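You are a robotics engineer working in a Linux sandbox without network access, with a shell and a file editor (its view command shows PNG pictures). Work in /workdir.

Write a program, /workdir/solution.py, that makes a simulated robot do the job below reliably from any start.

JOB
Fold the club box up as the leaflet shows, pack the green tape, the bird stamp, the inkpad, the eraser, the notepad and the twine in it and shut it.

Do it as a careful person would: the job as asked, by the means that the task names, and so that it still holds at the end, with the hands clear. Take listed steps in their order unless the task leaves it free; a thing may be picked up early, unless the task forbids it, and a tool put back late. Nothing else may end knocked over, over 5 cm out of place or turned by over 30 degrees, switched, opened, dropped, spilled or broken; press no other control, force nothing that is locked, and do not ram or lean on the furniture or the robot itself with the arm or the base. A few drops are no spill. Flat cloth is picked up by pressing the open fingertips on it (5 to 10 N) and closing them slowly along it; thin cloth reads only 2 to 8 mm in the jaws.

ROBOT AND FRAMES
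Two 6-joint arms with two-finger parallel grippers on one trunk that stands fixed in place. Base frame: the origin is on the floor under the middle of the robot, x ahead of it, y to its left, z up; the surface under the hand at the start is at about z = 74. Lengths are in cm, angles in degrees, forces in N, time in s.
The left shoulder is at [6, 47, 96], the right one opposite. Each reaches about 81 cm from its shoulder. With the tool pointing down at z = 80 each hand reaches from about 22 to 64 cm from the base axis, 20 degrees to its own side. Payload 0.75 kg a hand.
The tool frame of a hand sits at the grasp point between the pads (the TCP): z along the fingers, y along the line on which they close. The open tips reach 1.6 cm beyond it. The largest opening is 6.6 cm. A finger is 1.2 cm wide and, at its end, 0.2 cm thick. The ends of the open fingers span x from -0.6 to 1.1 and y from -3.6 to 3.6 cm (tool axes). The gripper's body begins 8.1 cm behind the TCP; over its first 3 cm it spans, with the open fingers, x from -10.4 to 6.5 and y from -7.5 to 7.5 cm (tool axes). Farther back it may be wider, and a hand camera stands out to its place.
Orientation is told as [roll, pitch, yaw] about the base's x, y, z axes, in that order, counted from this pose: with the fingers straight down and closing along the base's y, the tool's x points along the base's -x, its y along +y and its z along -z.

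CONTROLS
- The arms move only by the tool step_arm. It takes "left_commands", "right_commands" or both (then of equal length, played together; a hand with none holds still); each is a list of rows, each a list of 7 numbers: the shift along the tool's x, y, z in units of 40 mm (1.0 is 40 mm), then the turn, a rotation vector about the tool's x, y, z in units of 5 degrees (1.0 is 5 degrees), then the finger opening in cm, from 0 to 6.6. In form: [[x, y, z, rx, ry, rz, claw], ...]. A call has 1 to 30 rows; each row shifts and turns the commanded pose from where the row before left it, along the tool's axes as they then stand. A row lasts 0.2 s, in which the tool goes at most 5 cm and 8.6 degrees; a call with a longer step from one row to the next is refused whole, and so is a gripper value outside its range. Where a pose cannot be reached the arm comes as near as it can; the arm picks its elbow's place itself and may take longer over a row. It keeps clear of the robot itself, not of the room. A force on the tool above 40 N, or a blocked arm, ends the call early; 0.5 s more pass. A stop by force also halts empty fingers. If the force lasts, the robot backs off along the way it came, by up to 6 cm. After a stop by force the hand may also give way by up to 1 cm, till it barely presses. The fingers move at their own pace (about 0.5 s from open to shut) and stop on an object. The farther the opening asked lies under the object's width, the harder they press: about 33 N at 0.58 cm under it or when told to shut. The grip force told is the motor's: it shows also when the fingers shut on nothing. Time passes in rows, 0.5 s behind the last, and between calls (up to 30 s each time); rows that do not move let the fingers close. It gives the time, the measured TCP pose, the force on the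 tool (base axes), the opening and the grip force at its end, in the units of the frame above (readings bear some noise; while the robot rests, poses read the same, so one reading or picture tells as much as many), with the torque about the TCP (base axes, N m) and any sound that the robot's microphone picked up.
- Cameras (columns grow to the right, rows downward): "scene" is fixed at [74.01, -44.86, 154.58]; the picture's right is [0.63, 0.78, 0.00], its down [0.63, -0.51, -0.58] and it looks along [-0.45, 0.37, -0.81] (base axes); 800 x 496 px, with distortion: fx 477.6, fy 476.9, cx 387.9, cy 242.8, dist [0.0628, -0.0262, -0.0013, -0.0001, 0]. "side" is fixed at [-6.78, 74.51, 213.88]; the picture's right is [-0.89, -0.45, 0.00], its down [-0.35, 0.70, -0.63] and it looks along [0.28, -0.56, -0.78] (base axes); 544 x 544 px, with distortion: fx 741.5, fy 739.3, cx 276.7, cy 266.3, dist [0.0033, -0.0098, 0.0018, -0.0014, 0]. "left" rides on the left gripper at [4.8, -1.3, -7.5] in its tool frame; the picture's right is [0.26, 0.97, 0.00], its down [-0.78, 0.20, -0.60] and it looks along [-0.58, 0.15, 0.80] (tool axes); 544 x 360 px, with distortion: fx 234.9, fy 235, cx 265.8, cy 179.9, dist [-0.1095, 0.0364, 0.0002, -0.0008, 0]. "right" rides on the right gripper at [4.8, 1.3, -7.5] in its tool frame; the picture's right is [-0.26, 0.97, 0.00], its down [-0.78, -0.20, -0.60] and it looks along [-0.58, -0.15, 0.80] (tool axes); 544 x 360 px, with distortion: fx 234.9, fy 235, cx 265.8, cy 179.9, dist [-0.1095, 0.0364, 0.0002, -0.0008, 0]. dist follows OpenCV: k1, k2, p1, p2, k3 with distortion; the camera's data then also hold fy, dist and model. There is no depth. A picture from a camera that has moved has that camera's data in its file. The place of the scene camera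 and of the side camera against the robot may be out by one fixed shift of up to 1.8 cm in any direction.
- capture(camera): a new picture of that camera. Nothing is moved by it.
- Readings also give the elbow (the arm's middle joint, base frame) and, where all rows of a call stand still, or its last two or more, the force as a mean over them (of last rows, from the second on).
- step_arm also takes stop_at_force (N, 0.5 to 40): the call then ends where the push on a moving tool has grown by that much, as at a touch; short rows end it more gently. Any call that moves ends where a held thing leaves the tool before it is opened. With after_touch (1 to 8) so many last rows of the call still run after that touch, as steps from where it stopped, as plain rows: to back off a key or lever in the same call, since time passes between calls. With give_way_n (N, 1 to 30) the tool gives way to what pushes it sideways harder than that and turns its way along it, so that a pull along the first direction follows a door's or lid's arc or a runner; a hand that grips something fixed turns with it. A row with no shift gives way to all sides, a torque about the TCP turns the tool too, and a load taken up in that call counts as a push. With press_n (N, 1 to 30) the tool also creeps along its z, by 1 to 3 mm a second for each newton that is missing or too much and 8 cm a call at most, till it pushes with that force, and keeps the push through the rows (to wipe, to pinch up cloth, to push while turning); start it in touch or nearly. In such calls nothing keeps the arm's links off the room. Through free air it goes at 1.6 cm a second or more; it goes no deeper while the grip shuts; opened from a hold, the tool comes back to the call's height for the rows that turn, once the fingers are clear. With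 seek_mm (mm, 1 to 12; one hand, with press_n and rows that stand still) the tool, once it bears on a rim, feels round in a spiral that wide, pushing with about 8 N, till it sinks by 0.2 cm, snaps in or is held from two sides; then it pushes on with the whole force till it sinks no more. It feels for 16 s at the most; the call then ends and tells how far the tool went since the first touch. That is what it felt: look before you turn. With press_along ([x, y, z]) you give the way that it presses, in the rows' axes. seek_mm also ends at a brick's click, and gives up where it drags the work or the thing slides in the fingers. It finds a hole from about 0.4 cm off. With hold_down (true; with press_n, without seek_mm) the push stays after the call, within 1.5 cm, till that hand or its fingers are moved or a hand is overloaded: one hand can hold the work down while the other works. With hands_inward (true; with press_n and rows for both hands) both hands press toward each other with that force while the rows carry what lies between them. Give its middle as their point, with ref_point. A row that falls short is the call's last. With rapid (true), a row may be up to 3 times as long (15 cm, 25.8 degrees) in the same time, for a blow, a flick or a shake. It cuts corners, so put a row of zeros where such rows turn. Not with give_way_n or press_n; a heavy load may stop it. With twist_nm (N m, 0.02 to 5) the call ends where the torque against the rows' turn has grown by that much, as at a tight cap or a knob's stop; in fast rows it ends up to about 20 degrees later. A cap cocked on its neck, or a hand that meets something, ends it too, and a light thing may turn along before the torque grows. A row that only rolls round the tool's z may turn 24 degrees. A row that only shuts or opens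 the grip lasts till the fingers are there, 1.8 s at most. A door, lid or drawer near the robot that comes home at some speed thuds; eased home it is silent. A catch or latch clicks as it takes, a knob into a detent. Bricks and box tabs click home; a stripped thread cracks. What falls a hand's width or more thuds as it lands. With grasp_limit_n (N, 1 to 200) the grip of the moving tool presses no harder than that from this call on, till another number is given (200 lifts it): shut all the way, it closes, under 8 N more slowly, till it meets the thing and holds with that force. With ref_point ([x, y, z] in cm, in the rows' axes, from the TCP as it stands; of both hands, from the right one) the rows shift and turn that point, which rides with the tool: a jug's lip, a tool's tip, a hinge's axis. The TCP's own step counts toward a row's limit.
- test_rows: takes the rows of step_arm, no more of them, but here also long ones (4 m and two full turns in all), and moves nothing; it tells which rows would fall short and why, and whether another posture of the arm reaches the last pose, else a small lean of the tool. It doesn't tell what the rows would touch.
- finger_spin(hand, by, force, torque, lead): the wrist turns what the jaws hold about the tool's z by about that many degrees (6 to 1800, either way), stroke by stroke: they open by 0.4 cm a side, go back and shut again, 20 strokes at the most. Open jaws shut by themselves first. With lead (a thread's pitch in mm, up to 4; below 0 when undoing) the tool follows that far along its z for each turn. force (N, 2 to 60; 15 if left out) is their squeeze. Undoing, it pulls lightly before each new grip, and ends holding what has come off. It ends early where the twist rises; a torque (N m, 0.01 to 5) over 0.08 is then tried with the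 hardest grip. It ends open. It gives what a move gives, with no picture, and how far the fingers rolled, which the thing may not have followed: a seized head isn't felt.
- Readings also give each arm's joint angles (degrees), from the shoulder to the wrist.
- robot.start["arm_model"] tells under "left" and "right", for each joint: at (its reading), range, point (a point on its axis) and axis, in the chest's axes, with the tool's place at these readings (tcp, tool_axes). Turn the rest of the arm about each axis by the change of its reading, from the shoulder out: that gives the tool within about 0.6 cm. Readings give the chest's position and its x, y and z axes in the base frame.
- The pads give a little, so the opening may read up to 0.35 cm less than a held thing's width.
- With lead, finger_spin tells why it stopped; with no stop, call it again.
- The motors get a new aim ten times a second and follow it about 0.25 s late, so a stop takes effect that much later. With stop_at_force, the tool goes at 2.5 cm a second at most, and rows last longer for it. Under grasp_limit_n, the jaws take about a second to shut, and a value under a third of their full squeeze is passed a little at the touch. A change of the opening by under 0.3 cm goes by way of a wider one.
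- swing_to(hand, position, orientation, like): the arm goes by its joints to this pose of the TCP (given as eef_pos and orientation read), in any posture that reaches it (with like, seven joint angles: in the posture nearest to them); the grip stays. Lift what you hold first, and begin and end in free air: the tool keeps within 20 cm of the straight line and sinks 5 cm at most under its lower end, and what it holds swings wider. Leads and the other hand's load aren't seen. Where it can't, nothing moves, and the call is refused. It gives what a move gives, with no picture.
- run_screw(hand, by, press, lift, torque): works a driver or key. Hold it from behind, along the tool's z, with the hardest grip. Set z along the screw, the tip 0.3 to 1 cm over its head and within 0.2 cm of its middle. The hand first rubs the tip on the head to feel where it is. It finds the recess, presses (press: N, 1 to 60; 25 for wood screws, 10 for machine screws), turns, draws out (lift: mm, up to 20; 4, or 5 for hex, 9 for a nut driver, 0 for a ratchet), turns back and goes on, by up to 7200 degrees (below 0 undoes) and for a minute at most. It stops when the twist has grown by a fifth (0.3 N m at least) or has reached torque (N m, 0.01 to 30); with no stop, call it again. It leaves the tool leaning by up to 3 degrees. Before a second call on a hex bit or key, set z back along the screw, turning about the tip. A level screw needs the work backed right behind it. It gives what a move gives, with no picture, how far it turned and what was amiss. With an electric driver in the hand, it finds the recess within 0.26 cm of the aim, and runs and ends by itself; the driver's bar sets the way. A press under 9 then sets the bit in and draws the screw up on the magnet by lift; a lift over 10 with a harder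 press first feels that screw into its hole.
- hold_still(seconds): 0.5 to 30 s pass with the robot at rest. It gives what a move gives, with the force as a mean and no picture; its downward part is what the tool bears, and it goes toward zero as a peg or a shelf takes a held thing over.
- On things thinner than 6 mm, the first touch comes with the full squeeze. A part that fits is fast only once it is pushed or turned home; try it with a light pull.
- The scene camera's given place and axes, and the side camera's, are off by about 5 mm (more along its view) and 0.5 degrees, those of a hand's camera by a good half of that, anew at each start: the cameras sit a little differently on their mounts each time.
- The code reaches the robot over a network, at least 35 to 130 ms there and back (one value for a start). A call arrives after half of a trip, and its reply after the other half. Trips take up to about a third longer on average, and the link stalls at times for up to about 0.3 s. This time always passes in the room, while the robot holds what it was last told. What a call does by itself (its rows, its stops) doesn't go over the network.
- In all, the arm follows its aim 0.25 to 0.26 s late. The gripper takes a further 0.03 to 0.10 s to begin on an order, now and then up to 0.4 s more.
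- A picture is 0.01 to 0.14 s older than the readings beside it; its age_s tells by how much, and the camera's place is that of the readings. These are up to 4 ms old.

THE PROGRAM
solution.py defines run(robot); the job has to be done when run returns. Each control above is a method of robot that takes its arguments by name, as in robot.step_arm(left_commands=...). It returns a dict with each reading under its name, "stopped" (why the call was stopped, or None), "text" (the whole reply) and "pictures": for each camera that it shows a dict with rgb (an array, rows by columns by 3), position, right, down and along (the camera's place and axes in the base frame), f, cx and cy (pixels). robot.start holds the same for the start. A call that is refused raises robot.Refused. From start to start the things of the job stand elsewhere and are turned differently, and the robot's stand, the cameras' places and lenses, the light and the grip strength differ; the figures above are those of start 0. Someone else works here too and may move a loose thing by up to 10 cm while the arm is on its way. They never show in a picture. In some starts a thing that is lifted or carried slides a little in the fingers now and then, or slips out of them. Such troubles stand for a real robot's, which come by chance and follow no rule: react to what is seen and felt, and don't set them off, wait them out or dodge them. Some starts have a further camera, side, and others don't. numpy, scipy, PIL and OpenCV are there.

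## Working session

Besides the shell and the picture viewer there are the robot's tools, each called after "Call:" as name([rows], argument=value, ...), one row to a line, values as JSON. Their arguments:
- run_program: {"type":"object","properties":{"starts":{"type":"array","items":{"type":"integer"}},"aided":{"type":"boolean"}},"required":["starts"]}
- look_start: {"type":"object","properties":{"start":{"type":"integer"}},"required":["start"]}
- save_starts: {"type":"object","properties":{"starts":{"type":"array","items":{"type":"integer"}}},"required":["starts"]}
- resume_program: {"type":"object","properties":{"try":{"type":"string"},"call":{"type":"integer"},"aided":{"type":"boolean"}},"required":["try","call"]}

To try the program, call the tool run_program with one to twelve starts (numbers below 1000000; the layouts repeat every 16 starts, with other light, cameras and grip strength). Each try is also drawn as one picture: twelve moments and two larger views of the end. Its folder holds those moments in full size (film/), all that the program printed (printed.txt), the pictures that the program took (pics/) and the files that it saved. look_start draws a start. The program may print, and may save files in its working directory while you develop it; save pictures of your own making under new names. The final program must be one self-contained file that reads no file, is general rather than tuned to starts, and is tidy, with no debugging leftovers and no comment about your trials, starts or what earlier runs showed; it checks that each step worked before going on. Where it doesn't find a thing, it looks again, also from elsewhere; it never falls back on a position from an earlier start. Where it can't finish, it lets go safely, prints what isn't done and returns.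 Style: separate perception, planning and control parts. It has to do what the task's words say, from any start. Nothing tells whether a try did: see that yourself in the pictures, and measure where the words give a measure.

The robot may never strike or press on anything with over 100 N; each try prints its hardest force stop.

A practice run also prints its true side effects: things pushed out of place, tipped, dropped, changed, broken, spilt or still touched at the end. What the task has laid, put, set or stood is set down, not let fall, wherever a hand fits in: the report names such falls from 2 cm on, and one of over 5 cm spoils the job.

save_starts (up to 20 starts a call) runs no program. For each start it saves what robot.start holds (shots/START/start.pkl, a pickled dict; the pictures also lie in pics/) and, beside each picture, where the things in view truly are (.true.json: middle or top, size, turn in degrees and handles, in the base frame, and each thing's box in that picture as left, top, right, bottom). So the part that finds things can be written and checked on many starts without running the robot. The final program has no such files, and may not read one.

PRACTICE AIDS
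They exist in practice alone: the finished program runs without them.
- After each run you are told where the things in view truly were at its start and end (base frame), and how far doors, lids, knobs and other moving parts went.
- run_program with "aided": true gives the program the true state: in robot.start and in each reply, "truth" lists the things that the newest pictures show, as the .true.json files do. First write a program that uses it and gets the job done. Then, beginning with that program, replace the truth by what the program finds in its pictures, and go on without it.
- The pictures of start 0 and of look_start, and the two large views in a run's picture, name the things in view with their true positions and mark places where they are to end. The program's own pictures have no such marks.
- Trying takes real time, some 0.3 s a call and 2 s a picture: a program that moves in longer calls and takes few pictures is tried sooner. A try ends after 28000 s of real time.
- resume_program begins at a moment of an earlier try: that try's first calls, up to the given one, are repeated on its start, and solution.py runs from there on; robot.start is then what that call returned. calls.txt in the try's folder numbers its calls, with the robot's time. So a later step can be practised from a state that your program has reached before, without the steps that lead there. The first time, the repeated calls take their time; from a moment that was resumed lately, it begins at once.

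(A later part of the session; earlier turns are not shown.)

```bash
cd /workdir/lib; cat geo.py card.py world.py
```

```text
import numpy as np
import cv2
from scipy.spatial.transform import Rotation as Rot

# ---------------------------------------------------------------------------------------------
# Geometry
# ---------------------------------------------------------------------------------------------
HOOK = [None]


def MARK(*a):
    if HOOK[0]: HOOK[0](*a)


X, Y, Z = np.eye(3)
TOOL_DOWN = np.diag([-1.0, 1.0, -1.0])


def vec(*values):
    return np.array(values, float)


def unit(v):
    return v / np.linalg.norm(v)


def turn(axis, degrees):
    """Rotation matrix about an axis."""
    return cv2.Rodrigues(unit(np.asarray(axis, float)) * np.radians(degrees))[0]


def from_rotvec(degrees):
    return cv2.Rodrigues(np.radians(np.asarray(degrees, float)))[0]


def to_rotvec(R):
    return Rot.from_matrix(R).as_rotvec(degrees=True)


def pose(p=(0, 0, 0), R=None):
    T = np.eye(4)
    T[:3, 3] = p
    if R is not None:
        T[:3, :3] = R
    return T


def inverse(T):
    return pose(-T[:3, :3].T @ T[:3, 3], T[:3, :3].T)


def apply(T, points):
    return np.asarray(points, float) @ T[:3, :3].T + T[:3, 3]


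def about(point, axis, degrees):
    """Rigid turn about a line."""
    R = turn(axis, degrees)
    return pose(point - R @ point, R)


def blend(A, B, t):
    R = A[:3, :3] @ from_rotvec(t * to_rotvec(A[:3, :3].T @ B[:3, :3]))
    return pose((1 - t) * A[:3, 3] + t * B[:3, 3], R)


def gap(A, B):
    """Distance and angle between two poses."""
    return (np.linalg.norm(A[:3, 3] - B[:3, 3]),
            np.linalg.norm(to_rotvec(A[:3, :3].T @ B[:3, :3])))


def wrap(degrees):
    return (degrees + 180.0) % 360.0 - 180.0


def tool_pose(reading, hand):
    R = Rot.from_euler("xyz", reading[hand + "_orientation"], degrees=True).as_matrix()
    return pose(reading[hand + "_eef_pos"], R @ TOOL_DOWN)
from geo import *

# ---------------------------------------------------------------------------------------------
# The box: its blank in the box frame (x from the front wall to the lid, y to the left, z up)
# ---------------------------------------------------------------------------------------------
CARD = 0.15                       # thickness
HALF_X, HALF_Y = 5.67, 9.15       # the floor, to its creases
EAR_X, WALL, WALL_TOP, LID = 5.31, 4.5, 0.66, 10.28
WING_Y = 8.67


def mirrored(half):
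    return half + [(x, -y) for x, y in reversed(half)]


def make_panels():
    """name: (parent, point of the crease, axis of the fold, outline in the flat blank)."""
    x1, x2, x3, x4 = HALF_X + WALL, HALF_X + WALL + WALL_TOP, HALF_X + WALL + LID, 15.1
    panels = {
        "floor": (None, None, None, mirrored([(-HALF_X, HALF_Y), (-EAR_X, HALF_Y), (EAR_X, HALF_Y), (HALF_X, HALF_Y)])),
        "front": ("floor", (-HALF_X, 0), Y, mirrored([(-x1, 8.85), (-x1, HALF_Y), (-HALF_X, HALF_Y)])),
        "top": ("front", (-x1, 0), Y, mirrored([(-x2, 8.85), (-x1, 8.85)])),
        "inner": ("top", (-x2, 0), Y, mirrored([(-x4, 3.4), (-15.35, 3.5), (-15.35, 6.6), (-x4, 6.7), (-x4, 8.6), (-x2, 8.85)])),
        "back": ("floor", (HALF_X, 0), -Y, mirrored([(HALF_X, HALF_Y), (x1, HALF_Y), (x1, WING_Y)])),
        "lid": ("back", (x1, 0), -Y, mirrored([(x1, WING_Y), (10.5, WING_Y), (19.8, WING_Y), (x3, WING_Y), (x3, 8.25)])),
        "flap": ("lid", (x3, 0), -Y, mirrored([(x3, 8.25), (24.15, 7.1)])),
    }
    for s, tag in ((1, "+"), (-1, "-")):
        def sided(points):
            return [(x, s * y) for x, y in points]
        panels["side" + tag] = ("floor", (0, s * HALF_Y), s * X, sided(
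            [(-EAR_X, HALF_Y), (-EAR_X, 9.42), (-EAR_X, 13.5), (-EAR_X, 13.68), (EAR_X, 13.68), (EAR_X, 13.5), (EAR_X, 9.42), (EAR_X, HALF_Y)]))
        panels["front ear" + tag] = ("side" + tag, (-EAR_X, 0), Y, sided(
            [(-EAR_X, 9.42), (-11.13, 9.42), (-11.13, 12.55), (-9.05, 13.5), (-EAR_X, 13.5)]))
        panels["back ear" + tag] = ("side" + tag, (EAR_X, 0), -Y, sided(
            [(EAR_X, 9.42), (10.62, 9.42), (10.62, 12.5), (8.5, 13.5), (EAR_X, 13.5)]))
        panels["wing" + tag] = ("lid", (0, s * WING_Y), s * X, sided(
            [(10.5, WING_Y), (11.15, 10.02), (12.7, 11.35), (14.85, 12.43), (18.4, 12.43), (19.8, WING_Y)]))
    return panels


PANELS = make_panels()
NAMES = list(PANELS)
HINGES = NAMES[1:]
OUTLINES = {n: np.array([(x, y, CARD / 2) for x, y in p[3]]) for n, p in PANELS.items()}
SLOTS = [[(-5.17, s * 3.15), (-4.77, s * 3.15), (-4.77, s * 6.95), (-5.17, s * 6.95)] for s in (1, -1)]


def panel_frames(base, angles):
    """For each panel the transform that takes it from the flat blank to where it is."""
    frames = {"floor": base}
    for name in HINGES:
        parent, point, axis, _ = PANELS[name]
        frames[name] = frames[parent] @ about(vec(*point, CARD / 2), axis, angles.get(name, 0.0))
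    return frames


def inside(outline, points):
    """Which of the points (x, y) lie inside the outline."""
    a, b = outline[:, :2], np.roll(outline[:, :2], -1, 0)
    x, y = points[:, :1], points[:, 1:2]
    with np.errstate(divide="ignore", invalid="ignore"):
        crossing = ((a[:, 1] > y) != (b[:, 1] > y)) & (x < a[:, 0] + (y - a[:, 1]) * (b[:, 0] - a[:, 0]) / (b[:, 1] - a[:, 1]))
    return crossing.sum(1) % 2 == 1


def edge_samples(step=0.45):
    """Points along all edges: panel, point, outward normal, and the panel beyond a crease (or -1)."""
    rows = []
    loops = [(i, OUTLINES[n], 1) for i, n in enumerate(NAMES)]
    loops += [(0, np.array([(x, y, CARD / 2) for x, y in slot]), -1) for slot in SLOTS]
    for index, outline, sign in loops:
        for a, b in zip(outline, np.roll(outline, -1, 0)):
            length = np.linalg.norm(b - a)
            if length < 0.6:
                continue
            normal = np.cross(unit(b - a), Z)
            if inside(outline, ((a + b) / 2 + 0.02 * normal)[None])[0] == (sign > 0):
                normal = -normal
            count = max(1, int(length / step))
            for t in (np.arange(count) + 0.5) / count:
                point = a + t * (b - a)
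                beyond = [j for j, n in enumerate(NAMES)
                          if sign > 0 and j != index and inside(OUTLINES[n], (point + 0.03 * normal)[None])[0]]
                rows.append((index, point, normal, beyond[0] if beyond else -1))
    return [np.array(column) for column in zip(*rows)]


EDGE_PANEL, EDGE_POINT, EDGE_NORMAL, EDGE_BEYOND = edge_samples()


def carried_by(hinge):
    """Indices of the panels that turn with a crease."""
    return [NAMES.index(hinge)] + [i for n in HINGES if PANELS[n][0] == hinge for i in carried_by(n)]


CARRIED = {name: carried_by(name) for name in HINGES}


def surface_samples(name, step=1.4):
    """Points spread over a panel."""
    outline = OUTLINES[name]
    low, high = outline.min(0), outline.max(0)
    counts = np.maximum(1, np.round((high - low)[:2] / step)).astype(int)
    x, y = (low[i] + (np.arange(n) + 0.5) / n * (high - low)[i] for i, n in enumerate(counts))
    points = np.stack(np.meshgrid(x, y, [CARD / 2]), -1).reshape(-1, 3)
    return points[inside(outline, points)]


SURFACES = {name: surface_samples(name) for name in NAMES}
from vision import *
from kin import *

HANDS = ("left", "right")


class World:
    """What is known of the box, its creases and the errors of arms and cameras, with covariance."""
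    BOX, ANGLES = slice(0, 6), slice(6, 20)
    ERRORS = {"left": slice(20, 38), "right": slice(38, 56), "scene": slice(56, 62), "side": slice(62, 68)}
    ARM_SPREAD = [1.0, 1.0, 1.0, 3.0, 2.0, 3.5] + [0.25] * 3 + [0.3] * 3 + [0.06] * 3 + [0.35] * 3
    CAMERA_SPREAD = [1.1] * 3 + [0.5] * 3
    lying = "floor"
    PICTURE_SPREAD = vec(0.04, 0.04, 0.04, 0.12, 0.12, 0.12)

    def __init__(self, start):
        chest = vec(*start["chest position"])
        self.kinematics = {h: Kinematics(start["arm_model"][h], chest) for h in HANDS}
        self.x = np.zeros(68)
        self.x[2] = TABLE
        spread = [2, 2, 0.01, 0.03, 0.03, 5] + [0.05] * len(HINGES) + 2 * self.ARM_SPREAD + 2 * self.CAMERA_SPREAD
        self.P = np.diag(np.square(spread, dtype=float))
        self.mount, self.shift = {}, {}

    def set_mount(self, hand, picture, reading):
        self.mount[hand] = inverse(tool_pose(reading, hand) @ TIP) @ picture.stated
        self.shift[hand], quality = mount_shift(picture, self.mount[hand], reading[hand + "_gripper_width"])
        return quality

    @property
    def box(self):
        return self.box_pose(self.x)

    @staticmethod
    def box_pose(x):
        return pose(x[:3], turn(Z, x[5]) @ turn(Y, x[4]) @ turn(X, x[3]))

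    @property
    def angles(self):
        return dict(zip(HINGES, self.x[self.ANGLES]))

    def frames(self, x=None):
        x = self.x if x is None else x
        return self.frames_at(self.box_pose(x), dict(zip(HINGES, x[self.ANGLES])))

    def frames_at(self, box, angles):
        """The panels' frames; box is the pose of the panel that lies on the table."""
        return panel_frames(box @ inverse(panel_frames(np.eye(4), angles)[self.lying]), angles)

    def expect(self, name, angle, spread):
        """Forget a crease's angle and expect another."""
        i = 6 + HINGES.index(name)
        self.x[i] = angle
        self.P[i, :] = self.P[:, i] = 0
        self.P[i, i] = spread ** 2

    def put(self, box):
        """Note that the box has been moved to a pose."""
        self.x[:3] = box[:3, 3]
        self.x[3:6] = Rot.from_matrix(box[:3, :3]).as_euler("xyz", degrees=True)

    def loosen(self, shift=0.0, yaw=0.0, angles=None):
        """Allow for the box and its creases having moved."""
        for i, spread in ((0, shift), (1, shift), (5, yaw)):
            self.P[i, i] += spread ** 2
        for name, spread in (angles or {}).items():
            self.P[(6 + HINGES.index(name),) * 2] += spread ** 2

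    def _corrections(self, hand, x):
        e = x[self.ERRORS[hand]]
        middle = vec(35, 0, TABLE)
        R = from_rotvec(e[9:12])
        return e[:6], pose(e[6:9] + middle - R @ middle, R), TIP @ pose(e[12:15], from_rotvec(e[15:18]))

    def tip(self, hand, q, x=None):
        """The true pose of the fingertips at these joint readings."""
        offsets, before, after = self._corrections(hand, self.x if x is None else x)
        return before @ self.kinematics[hand].forward(q + offsets)[0] @ after

    def joints_for(self, hand, tip, q):
        """The joint readings at which the fingertips truly have this pose; None if out of reach."""
        offsets, before, after = self._corrections(hand, self.x)
        solved = self.kinematics[hand].solve(inverse(before) @ tip @ inverse(after), q + offsets)
        return None if solved is None else solved - offsets

    def attach(self, picture, q=None):
        """Note the arm's posture in a hand camera's picture."""
        if picture.camera in HANDS:
            stated_tool = picture.stated @ inverse(TIP @ self.mount[picture.camera])
            solved = self.kinematics[picture.camera].solve(stated_tool, q)
            picture.q = q if solved is None else solved

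    def camera_pose(self, picture, x=None):
        x = self.x if x is None else x
        name = picture.camera
        if name in HANDS:
            return self.tip(name, picture.q, x) @ pose(self.shift[name]) @ self.mount[name]
        e = x[self.ERRORS[name]]
        return pose(picture.stated[:3, 3] + e[:3], from_rotvec(e[3:]) @ picture.stated[:3, :3])

    def search_box(self, pictures):
        """The likeliest places (x, y, yaw) of the box in its present shape, by where the pictures are pink."""
        frames = self.frames_at(np.eye(4), self.angles)
        points = np.vstack([apply(frames[name], SURFACES[name]) for name in NAMES])
        levels = np.round(points[:, 2] / 1.5).astype(int)
        margin, grid = 60, TABLE_GRID
        evidence = [(p, p.lit * np.where(p.pink > 0, 1 - 0.6 * p.glare, -1)) for p in pictures]
        views = {level: np.pad(sum(p.from_above(self.camera_pose(p), image, grid, 1.5 * level) for p, image in evidence), margin)
                 for level in set(levels)}
        places = []
        for yaw in range(0, 360, 4):
            cells = np.round(points @ turn(Z, yaw).T / grid.cell).astype(int) + margin
            score = sum(views[level][i:i + grid.shape[0], j:j + grid.shape[1]] for (i, j, _), level in zip(cells, levels))
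            (x, y), value = grid.best(score)
            places.append((value, x, y, wrap(yaw)))
        places.sort(reverse=True)
        rival = next(place for place in places if abs(wrap(place[3] - places[0][3])) > 60)
        return [places[0][1:], rival[1:]]

    def find_box(self, pictures):
        """Look for the box all over the table. Returns the share of its edges that is then found."""
        x, P, fits = self.x.copy(), self.P.copy(), []
        for place in self.search_box(pictures):
            self.x, self.P = x.copy(), P.copy()
            self.x[[0, 1, 5]] = place
            self.loosen(2.0, 5.0)
            prior = self.x.copy(), self.P.copy()
            fits.append((self.update(pictures), *prior))
        _, self.x, self.P = max(fits, key=lambda fit: fit[0])
        return self.fit(pictures)

    def scan(self, pictures, name):
        """The angle of a crease at which the edges of what it carries are best seen in the pictures."""
        subset = None if name == self.lying else np.flatnonzero(np.isin(EDGE_PANEL, CARRIED[name]))
        cameras, offsets = [self.camera_pose(p) for p in pictures], np.arange(-2.5, 2.6, 0.5)
        angles = np.arange(-14.0, 125.0, 3.5)
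        scores = np.zeros(len(angles))
        for i, angle in enumerate(angles):
            frames = self.frames_at(self.box, {**self.angles, name: angle})
            for picture, camera_pose in zip(pictures, cameras):
                edges = Edges(picture, camera_pose, frames, subset)
                strength, visible = edges.strengths(picture, offsets)
                found = (strength * np.exp(-(offsets / 3) ** 2)).max(1) > 1
                scores[i] += np.where(found, 1.0, -1.0 * visible[:, len(offsets) // 2]) @ np.where(edges.silhouette, 1.0, 0.5)
        self.scores = scores
        return angles[np.argmax(scores - np.minimum(np.abs(angles - self.angles[name]), 30) / 10)]

    def follow_box(self, pictures, creases=()):
        """Fit the box anew; these creases may have any angle. Returns the share of its edges that is found."""
        prior = self.x.copy(), self.P.copy()
        share = self.fit(pictures)
        if share < 0.65:
            fitted = share, self.x, self.P
            self.x, self.P = prior[0].copy(), prior[1].copy()
            share, self.x, self.P = max(fitted, (self.find_box(pictures), self.x, self.P), key=lambda fit: fit[0])
        scanned = {name: self.scan(pictures, name) for name in creases}
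        if any(abs(angle - self.angles[name]) > 5 for name, angle in scanned.items()):
            fitted = share, self.x, self.P
            self.x, self.P = np.r_[self.x[self.BOX], prior[0][6:]], prior[1].copy()
            self.loosen(0.5, 2.0)
            for name, angle in scanned.items():
                self.expect(name, angle, 4)
            share, self.x, self.P = max(fitted, (self.fit(pictures), self.x, self.P), key=lambda fit: fit[0])
        return share

    def fit(self, pictures):
        """Update the state from those pictures in which the box's edges are matched. Returns their share."""
        prior, pictures = (self.x.copy(), self.P.copy()), list(pictures)
        while pictures:
            share = self.update(pictures)
            shares = [(edges.found.sum() + 6) / ((edges.visible | edges.found).sum() + 6) for edges in self.edges]
            if min(shares) > 0.5:
                return share
            self.x, self.P = prior[0].copy(), prior[1].copy()
            del pictures[int(np.argmin(shares))]
        return 0.0

    @staticmethod
    def _twists(function, x, indices):
        """Spatial velocity of a pose per unit of each of these state entries."""
        back, twists = inverse(function(x)), []
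        for i in indices:
            moved = x.copy()
            moved[i] += 1e-3
            D = (function(moved) @ back - np.eye(4)) / 1e-3
            twists.append([*D[:3, 3], D[2, 1], D[0, 2], D[1, 0]])
        return np.array(twists)

    def _linearise(self, picture, x, own):
        """The seen edges of a picture, and how they shift with the state and the picture's own error."""
        def camera(state, error=own):
            return self.camera_pose(picture, state) @ pose(error[:3], from_rotvec(error[3:]))
        frames = self.frames(x)
        edges = Edges(picture, camera(x), frames)
        wrench = np.hstack([edges.gradient, np.cross(edges.points, edges.gradient)])
        J = np.zeros((len(wrench), len(x)))
        J[:, :6] = wrench @ self._twists(self.box_pose, x, range(6)).T
        for i, name in enumerate(HINGES):
            parent, point, axis, _ = PANELS[name]
            w = np.radians(frames[parent][:3, :3] @ axis)
            twist = np.r_[np.cross(apply(frames[parent], vec(*point, CARD / 2)), w), w]
            J[:, 6 + i] = (wrench @ twist) * (np.isin(edges.panel, CARRIED[name]) - float(name == self.lying))
        errors = self.ERRORS[picture.camera]
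        J[:, errors] = -wrench @ self._twists(camera, x, range(errors.start, errors.stop)).T
        return edges, J, -wrench @ self._twists(lambda error: camera(x, error), own, range(6)).T

    def update(self, pictures, start=None):
        """Fit the state to the box's edges in these pictures. Returns the share of edges found."""
        size, count = len(self.x), len(pictures)
        prior = np.r_[self.x, np.zeros(6 * count)]
        covariance = np.zeros((len(prior),) * 2)
        covariance[:size, :size] = self.P
        covariance[size:, size:] = np.diag(np.tile(self.PICTURE_SPREAD ** 2, count))
        information = np.linalg.inv(covariance)
        state = prior.copy()
        if start is not None:
            state[:size] = start
        for limit in (40, 28, 20, 14, 9, 6, 4, 3, 2.5, 2.5):
            rows, misses, scales, report = [], [], [], []
            for k, picture in enumerate(pictures):
                own = slice(size + 6 * k, size + 6 * k + 6)
                edges, J_state, J_own = self._linearise(picture, state[:size], state[own])
                J = np.zeros((len(J_state), len(state)))
                J[:, :size], J[:, own] = J_state, J_own
                reach = np.clip(2.5 * np.sqrt(((J @ covariance) * J).sum(1)), 2.5, limit)
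                offsets = np.arange(-limit, limit + 0.01, 0.5)
                strength, visible = edges.strengths(picture, offsets)
                score = np.minimum(strength, 2 + 0.2 * strength) * np.exp(-0.7 * (offsets / reach[:, None]) ** 2)
                score[:, 1:-1] *= (strength[:, 1:-1] >= strength[:, :-2]) & (strength[:, 1:-1] >= strength[:, 2:])
                score *= (np.abs(offsets) <= reach[:, None]) & (strength > 1)
                best = score[:, 1:-1].argmax(1) + 1
                row = np.arange(len(best))
                a, b, c = (strength[row, best + d] for d in (-1, 0, 1))
                miss = offsets[best] + 0.25 * np.clip((a - c) / (a - 2 * b + c - 1e-9), -1, 1)
                found = score[row, best] > 0
                weight = np.where(edges.silhouette, 1.0, 0.6)[found] / 1.3
                rows.append(J[found] * weight[:, None])
                misses.append(miss[found] * weight)
                scales.append(np.maximum(0.7, reach[found] / 4) * weight)
                edges.visible, edges.found = visible[:, len(offsets) // 2], found & (np.abs(miss) < 1.5)
                edges.picture = picture
                report.append(edges)
            J, miss, scale = np.vstack(rows), np.concatenate(misses), np.concatenate(scales)
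            step = np.zeros(len(state))
            for _ in range(6):
                weight = 1 / (1 + ((miss - J @ step) / scale) ** 2) / np.maximum(1, scale)
                H = information + J.T @ (J * weight[:, None])
                step = np.linalg.solve(H, J.T @ (weight * miss) + information @ (prior - state))
            state += step
        self.x, self.P = state[:size], np.linalg.inv(H)[:size, :size]
        self.P = (self.P + self.P.T) / 2
        self.edges = report
        return sum(e.found.sum() for e in report) / max(1, sum((e.visible | e.found).sum() for e in report))
```

```bash
cd /workdir/lib; cat plan.py shape.py
```

```text
from collections import namedtuple
from functools import lru_cache
from itertools import product
from scipy.spatial import cKDTree
from things import *
from shape import *

# ---------------------------------------------------------------------------------------------
# Planning: where the box is worked on, and how the things are grasped, carried and put down
# ---------------------------------------------------------------------------------------------
OPEN, SHUT = 6.6, 0.0
SIDE = {"left": 1, "right": -1}
TAG = {"left": "+", "right": "-"}
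OTHER = {"left": "right", "right": "left"}
POSTURE = {"left": vec(50, 25, 100, 0, 60, 0), "right": vec(30, 25, 100, 0, 60, 0)}
WRIST, WRIST_REACH = vec(-0.6, 0, -21.6), 57.5
STAND_X, STAND_Z = 17.0, 83.3     # the front and top of the robot's own stand
BALANCE = vec(3, 0, 0)            # the point of the blank by which it slides without turning

Grasp = namedtuple("Grasp", "hand heading lean width opening")
Transfer = namedtuple("Transfer", "grasp place heading slot")


class Trouble(Exception):
    """A step could not be done as planned."""


def aim(lean, azimuth, yaw):
    """Tool axes: turned by yaw about the vertical, then leant so that they point toward azimuth."""
    a = np.radians(azimuth)
    return turn([np.sin(a), -np.cos(a), 0], lean) @ turn(Z, yaw) @ TOOL_DOWN


def inward(hand, lean, yaw=0.0):
    """Tool axes that lean out to the hand's own side."""
    return aim(lean, -90 * SIDE[hand], yaw)


def on_table(x, y, yaw):
    return pose((x, y, TABLE), turn(Z, yaw))


def yaw_of(T):
    return np.degrees(np.arctan2(T[1, 0], T[0, 0]))


def holding(place, heading, lean, lift=0.0):
    """The fingertips' pose round a thing that is so far above the table."""
    return pose((*place, TABLE + 0.7 + lift), aim(lean, heading, heading))


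@lru_cache(None)
def approach_points(opening):
    """Points on all that the hand sweeps as it comes down along its fingers."""
    points = np.vstack([hand_points(opening) - back * Z for back in (0, 2, 5, 8)])
    cells = np.round(points / np.where(points[:, 2:] > -3, 0.3, 1.2))
    return points[np.unique(np.c_[cells, points[:, 2] > -3], axis=0, return_index=True)[1]]


class Planner:
    UPRIGHT = 12                  # the lean with which things are put into the box
    SLOTS = {"front left": (-1.8, 4.8), "back right": (2.7, -4.8), "front right": (-1.8, -4.8),
             "back middle": (2.6, -0.2), "back left": (2.7, 4.6), "front middle": (-1.8, 0.0)}

    def __init__(self, world, things, heights):
        self.world, self.things = world, things
        x, y = np.moveaxis(TABLE_GRID.xy, 2, 0)
        _, blobs, sizes, _ = cv2.connectedComponentsWithStats((heights > 0).astype(np.uint8))
        small = sizes[blobs, cv2.CC_STAT_AREA] * TABLE_GRID.cell ** 2 < 60
        for thing in things:
            near = np.linalg.norm(TABLE_GRID.xy - thing.place, axis=2) < thing.radius + 1.2
            heights[near | (small & np.isin(blobs, blobs[near]))] = 0
        self.open_table = distance_to(heights > 0)
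        self.front = front = x[np.argmax(np.mean(heights == 0, 1, where=np.abs(y) < 40) > 0.5), 0]
        back = x[(heights >= 6) & (x > front + 25) & (np.abs(y + 6) < 14)].min(initial=90)
        self.middle = (front + back) / 2
        self.fold_pose = on_table(np.clip(np.clip(36.5, front + 13, back - 25.5), 35, 38.5), -6, 2)
        self.tip_pose, self.pack_pose = on_table(28.5, -3.5, -5), on_table(35.5, -1.5, -3)
        heights[x < front + 1.5] = 0
        layers = []
        for level in np.arange(0.5, 31):
            solid = (heights > level - 1) & (heights > 0)
            skin = solid & ((cv2.erode(solid.astype(np.uint8), np.ones((3, 3), np.uint8)) == 0) | (heights <= level))
            layers.append(np.c_[TABLE_GRID.xy[skin], np.full(skin.sum(), TABLE + level)])
        self.room = cKDTree(np.vstack(layers))

    def box_way(self):
        """The poses through which the blank is slid to where it is folded."""
        start, goal = self.world.box, self.fold_pose
        change = wrap(yaw_of(goal) - yaw_of(start))
        pivot = apply(goal, BALANCE) if abs(change) < 50 else vec(self.middle, -8, TABLE)
        yaws = yaw_of(start) + np.linspace(0, change, int(abs(change) / 50) + 2)
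        way = [on_table(*pivot[:2], yaw) @ pose(-BALANCE) for yaw in yaws] + [goal]
        return way[1:] if gap(start, way[0])[0] < 3.5 else way

    def turning_points(self, target):
        """For each hand a point on a small outer panel: pressing on these, the hands can turn the blank."""
        points = [vec(x, side * y, 0) for x, y in ((-8, 11.2), (0, 11.4), (7.8, 11.2), (16.5, 10.5), (22.3, 0)) for side in (1, -1)]
        boxes = self.world.box, target

        def handy(hand, point):
            poses = [pose(apply(box, point), inward(hand, 20)) for box in boxes]
            return min(T[0, 3] for T in poses) > STAND_X + 7 and self.workable(hand, *poses)

        def worth(pair):
            apart = [box[:3, :3] @ (pair[0] - pair[1]) for box in boxes]
            return min(d[1] for d in apart) + np.linalg.norm(apart[0])
        pairs = list(product(*([point for point in points if handy(hand, point)] for hand in HANDS)))
        if not pairs or worth(max(pairs, key=worth)) < 30:
            raise Trouble("the blank cannot be turned from here")
        return dict(zip(HANDS, max(pairs, key=worth)))

    def work_zone(self):
        """How far each cell lies from where the box and the folding fingers will pass."""
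        way = [self.world.box] + self.box_way() + [self.tip_pose]
        cells = np.zeros(TABLE_GRID.shape, bool)
        for first, last in zip(way, way[1:]):
            for t in np.linspace(0, 1, 8):
                cells |= footprint(panel_frames(blend(first, last, t), {}))
        for box, x in ((self.fold_pose, 0), (self.tip_pose, 16.3)):
            cells[TABLE_GRID.index(apply(box, block_points((x - 2.5, -20.5, 0), (x + 2.5, 20.5, 0), 0.3)))] = True
        return distance_to(cells)

    def in_the_way(self):
        zone = self.work_zone()
        return [thing for thing in self.things if zone[TABLE_GRID.index(thing.place)] < thing.radius + 1.2]

    def side_of(self, thing):
        return "left" if thing.place[1] > self.fold_pose[1, 3] else "right"

    def is_packed(self, thing):
        """Whether a thing lies in the box, clear of where the flap and the wings go in."""
        x, y, _ = apply(inverse(self.world.box), thing.surface()).T
        return x.min() > -4.45 and x.max() < 5.6 and np.abs(y).max() < 8.2

    def free_slots(self, thing):
        """The places in the box that no other thing takes up, the thing's own first."""
        taken = [apply(inverse(self.world.box), (*other.place, TABLE))[:2] for other in self.things if other is not thing]
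        own = list(self.SLOTS)[self.things.index(thing)]
        slots = sorted(self.SLOTS, key=lambda slot: (slot != own, "middle" in slot))
        return [slot for slot in slots if np.abs(np.array(taken) - self.SLOTS[slot]).max(1).min() > 3.3]

    def bearing(self, hand, place):
        x, y = place - self.world.kinematics[hand].shoulder[:2]
        return np.degrees(np.arctan2(y, x))

    def in_reach(self, hand, T):
        return np.linalg.norm(apply(T, WRIST) - self.world.kinematics[hand].shoulder) < WRIST_REACH

    def workable(self, hand, *poses):
        """Whether the arm goes through these poses with its wrist well bent."""
        q = POSTURE[hand]
        for T in poses:
            q = self.world.joints_for(hand, T, q) if self.in_reach(hand, T) else None
            if q is None or q[4] < 12 or abs(q[3]) > 80 or abs(q[5]) > 160:
                return False
        return True

    def set_obstacles(self, moved):
        """Note what stands about, apart from the thing that is to be moved."""
        frames = self.world.frames()
        card = np.vstack([apply(frames[name], surface_samples(name, 0.4)) for name in NAMES])
        others = [thing.surface() for thing in self.things if thing is not moved]
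        self.loose = cKDTree(np.vstack([card[card[:, 2] > TABLE + 1.0], *others]))

    def clearance(self, points):
        """How far points stay from all obstacles, beyond the margin that each kind needs."""
        room, loose = (tree.query(points, distance_upper_bound=4)[0].min() for tree in (self.room, self.loose))
        stand = np.hypot(np.maximum(points[:, 0] - STAND_X, 0), np.maximum(points[:, 2] - STAND_Z, 0)).min()
        return min(room - 0.9, loose - 0.25, stand - 2.2, 2.0)

    def approach_clearance(self, T, opening):
        return self.clearance(apply(T, approach_points(round(opening, 1))))

    def grasps(self, thing):
        """The ways to pick a thing up with their costs, the best first."""
        if thing.is_round or thing.yaw is None:
            sides = [(heading, thing.size[1], 0) for heading in range(0, 360, 15)]
        else:
            sides = [(thing.yaw + 90 * k + skew, thing.size[(k + 1) % 2], skew) for k in range(4) for skew in (0, -12, 12, -24, 24)]
        found = []
        for hand, (heading, width, skew), lean in product(HANDS, sides, (self.UPRIGHT, 0, 24, 34, 42, 48)):
            bearing = self.bearing(hand, thing.place)
            twist, T = wrap(heading - bearing), holding(thing.place, heading, lean)
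            if abs(twist) > 140 or not self.in_reach(hand, T):
                continue
            for spare in (2.4, 1.3):
                opening = min(OPEN, width + spare + abs(skew) / 25)
                room = self.approach_clearance(T, opening)
                if room > 0:
                    cost = abs(lean - self.UPRIGHT) / 25 + abs(skew) / 12 + abs(twist) / 150 + width / 4 + 0.4 / (room + 0.1) - spare / 2
                    found.append((cost, Grasp(hand, bearing + twist, lean, width, opening)))
        return sorted(found, key=lambda option: option[0])

    def to_slot(self, thing):
        """A transfer into the box, or None."""
        grasps, heading = self.grasps(thing), yaw_of(self.world.box)
        for slot in self.free_slots(thing):
            place = apply(self.world.box, (*self.SLOTS[slot], 0))[:2]
            for _, grasp in grasps:
                square = thing.is_round or thing.yaw is None or abs(wrap(2 * (grasp.heading - thing.yaw))) % 180 < 1
                if (grasp.lean == self.UPRIGHT and square and grasp.width < thing.size[1] + 0.1
                        and self.workable(grasp.hand, holding(place, heading, grasp.lean))
                        and self.workable(grasp.hand, holding(thing.place, grasp.heading, grasp.lean))):
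                    return Transfer(grasp, place, heading, slot)
        return None

    def spots(self, thing, zone, spare):
        """Free spots outside a zone, some way apart from each other, the nearest and roomiest first."""
        cells = TABLE_GRID.xy
        others = np.min([np.linalg.norm(cells - other.place, axis=2) - other.radius for other in self.things if other is not thing], 0)
        room = np.minimum.reduce([zone - 1.3, self.open_table - 0.8, others - 1.2, cells[..., 0] - STAND_X - 4.5, 60 - cells[..., 0]]) - thing.radius
        cost = np.linalg.norm(cells - thing.place, axis=2) / 12 - np.minimum(room, 2.5) / 2
        free, spots = cells[room >= spare][np.argsort(cost[room >= spare])], []
        while len(free) and len(spots) < 150:
            spots.append(free[0])
            free = free[np.linalg.norm(free - free[0], axis=1) > 2.2]
        return spots

    def to_parking(self, thing, zone):
        """A transfer to a free spot outside a zone, from where the thing is easy to take again, or None."""
        crowd = {hand: sum(self.side_of(other) == hand for other in self.things if other is not thing) for hand in HANDS}
        grasps = sorted(self.grasps(thing), key=lambda option: option[0] + 0.3 * crowd[option[1].hand] ** 2)
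        kinds = {}
        for _, grasp in grasps:
            kind = grasp.hand, grasp.lean
            if kind not in kinds and self.workable(grasp.hand, holding(thing.place, grasp.heading, grasp.lean)):
                kinds[kind] = grasp
        for spare, grasp in product((0.6, 0.0), list(kinds.values())[:4]):
            hand, opening = grasp.hand, min(OPEN, max(grasp.width, thing.size[1]) + 1.4 + spare)
            spots = [spot for spot in self.spots(thing, zone, spare)
                     if self.in_reach(hand, holding(spot, self.bearing(hand, spot), self.UPRIGHT))]
            for place in spots[:25]:
                bearing = self.bearing(hand, place)
                for heading in sorted(bearing + vec(-70, -35, 0, 35, 70), key=lambda h: abs(h - grasp.heading) + 2 * abs(h - bearing)):
                    poses = [holding(place, heading, lean) for lean in {grasp.lean, self.UPRIGHT}]
                    keys = np.linspace((*place, heading), (*thing.place, grasp.heading), 7)
                    if (all(self.approach_clearance(T, opening) > 0.2 + spare for T in poses) and self.workable(hand, *poses)
                            and self.workable(hand, *(holding(key[:2], key[2], grasp.lean, 2) for key in keys))):
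                        return Transfer(grasp, place, heading, None)
        return None

    def to_handier_spot(self, thing):
        """A transfer to any free spot beside the box, or None."""
        elsewhere = np.linalg.norm(TABLE_GRID.xy - thing.place, axis=2) > 3
        return self.to_parking(thing, distance_to(footprint(self.world.frames())) * elsewhere)

    def carry_way(self, thing, transfer):
        """The fingertips' poses from the thing to its new place, as low as the way allows."""
        grasp, start = transfer.grasp, np.r_[thing.place, transfer.grasp.heading]
        end = np.r_[transfer.place, transfer.heading]
        held = apply(inverse(holding(thing.place, grasp.heading, grasp.lean)), thing.surface())
        points = np.vstack([hand_points(grasp.width)[::3], held])
        over_wall = []
        if transfer.slot:
            gate = apply(self.world.box, (self.SLOTS[transfer.slot][0] - 1, SIDE[grasp.hand] * (HALF_Y + 5), 0))[:2]
            over_wall = [holding(gate, transfer.heading, grasp.lean, lift) for lift in (3.3, 5.3, 5.3)]
            over_wall += [holding(place, transfer.heading, grasp.lean, 5.3) for place in np.linspace(gate, transfer.place, 6)[1:]]
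            end = np.r_[gate, transfer.heading]
        detours = sorted(product(range(-20, 21, 4), repeat=2), key=lambda offset: np.hypot(*offset))
        for lift, offset in [*product((1.3,), detours[:45]), *product((3.3, 5.3, 9.0), detours)]:
            via = (start + end) / 2 + (*offset, 0)
            keys = np.vstack([np.linspace(a, b, int(np.max(np.abs(b - a) / (2, 2, 10))) + 2)[1:] for a, b in ((start, via), (via, end))])
            way = [holding(key[:2], key[2], grasp.lean, lift) for key in (start, *keys)]
            needed = [0.5 if min(np.linalg.norm(key[:2] - a[:2]) for a in (start, end)) > 4 else -0.1 for key in keys]
            if (all(self.clearance(apply(T, points)) > least for T, least in zip(way[1:], needed))
                    and all(T[0, 3] > self.front + 2 for T in way[2:]) and self.workable(grasp.hand, *way, *over_wall)):
                return way + over_wall
        raise Trouble(f"there is no free way for the {thing.name}")
from card import *

# ---------------------------------------------------------------------------------------------
# The gripper's shape, in the tip frame (origin between the fingertips, z along the fingers)
# ---------------------------------------------------------------------------------------------
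FINGER_LENGTH = 7.0
BODY = [((-3.1, -7.5, -12.6), (2.9, 7.5, -9.6)), ((2.9, -3.0, -11.1), (5.9, 3.0, -9.0)),
        ((-11.2, -2.7, -15.6), (-3.1, 2.7, -11.1)), ((-3.5, -3.3, -23.0), (3.0, 3.3, -12.6))]


def block_points(low, high, step):
    axes = [np.linspace(a, b, int((b - a) / step) + 2) for a, b in zip(low, high)]
    points = np.stack(np.meshgrid(*axes), -1).reshape(-1, 3)
    return points[((points == low) | (points == high)).any(1)]


def finger_surface(step):
    """Points on the finger on the +y side when the jaws are shut."""
    rows = []
    for back in np.arange(0, FINGER_LENGTH, step):
        low, high = vec(-0.47 - 0.356 * back, 0.097 * back), vec(0.48 + 0.203 * back, min(0.28 + 0.426 * back, 2.7))
        rows.append(np.c_[block_points_2d(low, high, step * (1 + 0.4 * back)), ])
        rows[-1] = np.c_[rows[-1], np.full(len(rows[-1]), -back)]
    return np.vstack(rows)


def block_points_2d(low, high, step):
    axes = [np.linspace(a, b, int((b - a) / step) + 2) for a, b in zip(low, high)]
    points = np.stack(np.meshgrid(*axes), -1).reshape(-1, 2)
    return points[((points == low) | (points == high)).any(1)]


FINGER = finger_surface(0.1)
CARRIAGE = block_points((-2.9, 0.3, -9.6), (2.3, 2.7, -FINGER_LENGTH), 0.8)
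BODY_POINTS = np.vstack([block_points(low, high, 0.9) for low, high in BODY])


def finger_points(opening, side, points=FINGER):
    return (points + [0, opening / 2, 0]) * [1, side, 1]


def hand_points(opening):
    finger = np.vstack([FINGER[::5], CARRIAGE])
    return np.vstack([finger_points(opening, 1, finger), finger_points(opening, -1, finger), BODY_POINTS])


def outline_distance(outline, points):
    """How far points (x, y) lie outside an outline."""
    a = outline[:, :2]
    d = np.roll(a, -1, 0) - a
    offset = points[:, None, :2] - a
    t = np.clip((offset * d).sum(2) / ((d * d).sum(1) + 1e-9), 0, 1)
    return np.linalg.norm(offset - t[..., None] * d, axis=2).min(1) * ~inside(outline, points)


def panel_distance(name, frame, points):
    local = apply(inverse(frame), points)
    return np.hypot(outline_distance(OUTLINES[name], local), np.maximum(np.abs(local[:, 2] - CARD / 2) - CARD / 2, 0))


def crease_frame(name):
    """A crease in the flat blank: x out along its panel, z up; folding turns x toward z."""
    _, point, axis, _ = PANELS[name]
    out = np.cross(Z, axis)
    return pose(vec(*point, CARD / 2), np.stack([out, np.cross(Z, out), Z], 1))


def pushed_angle(name, points, near):
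    """The angle to which points, given in the frame of the parent panel, push a panel from behind."""
    crease = crease_frame(name)
    x, y, z = apply(inverse(crease), points).T
    radius = np.hypot(x, z)
    angle = near + wrap(np.degrees(np.arctan2(z, x) + np.arcsin(np.minimum(CARD / 2 / radius, 1))) - near)
    touching = inside(OUTLINES[name], apply(crease, np.c_[radius, y, 0 * y]))
    return angle[touching].max() if touching.any() else -np.inf
```

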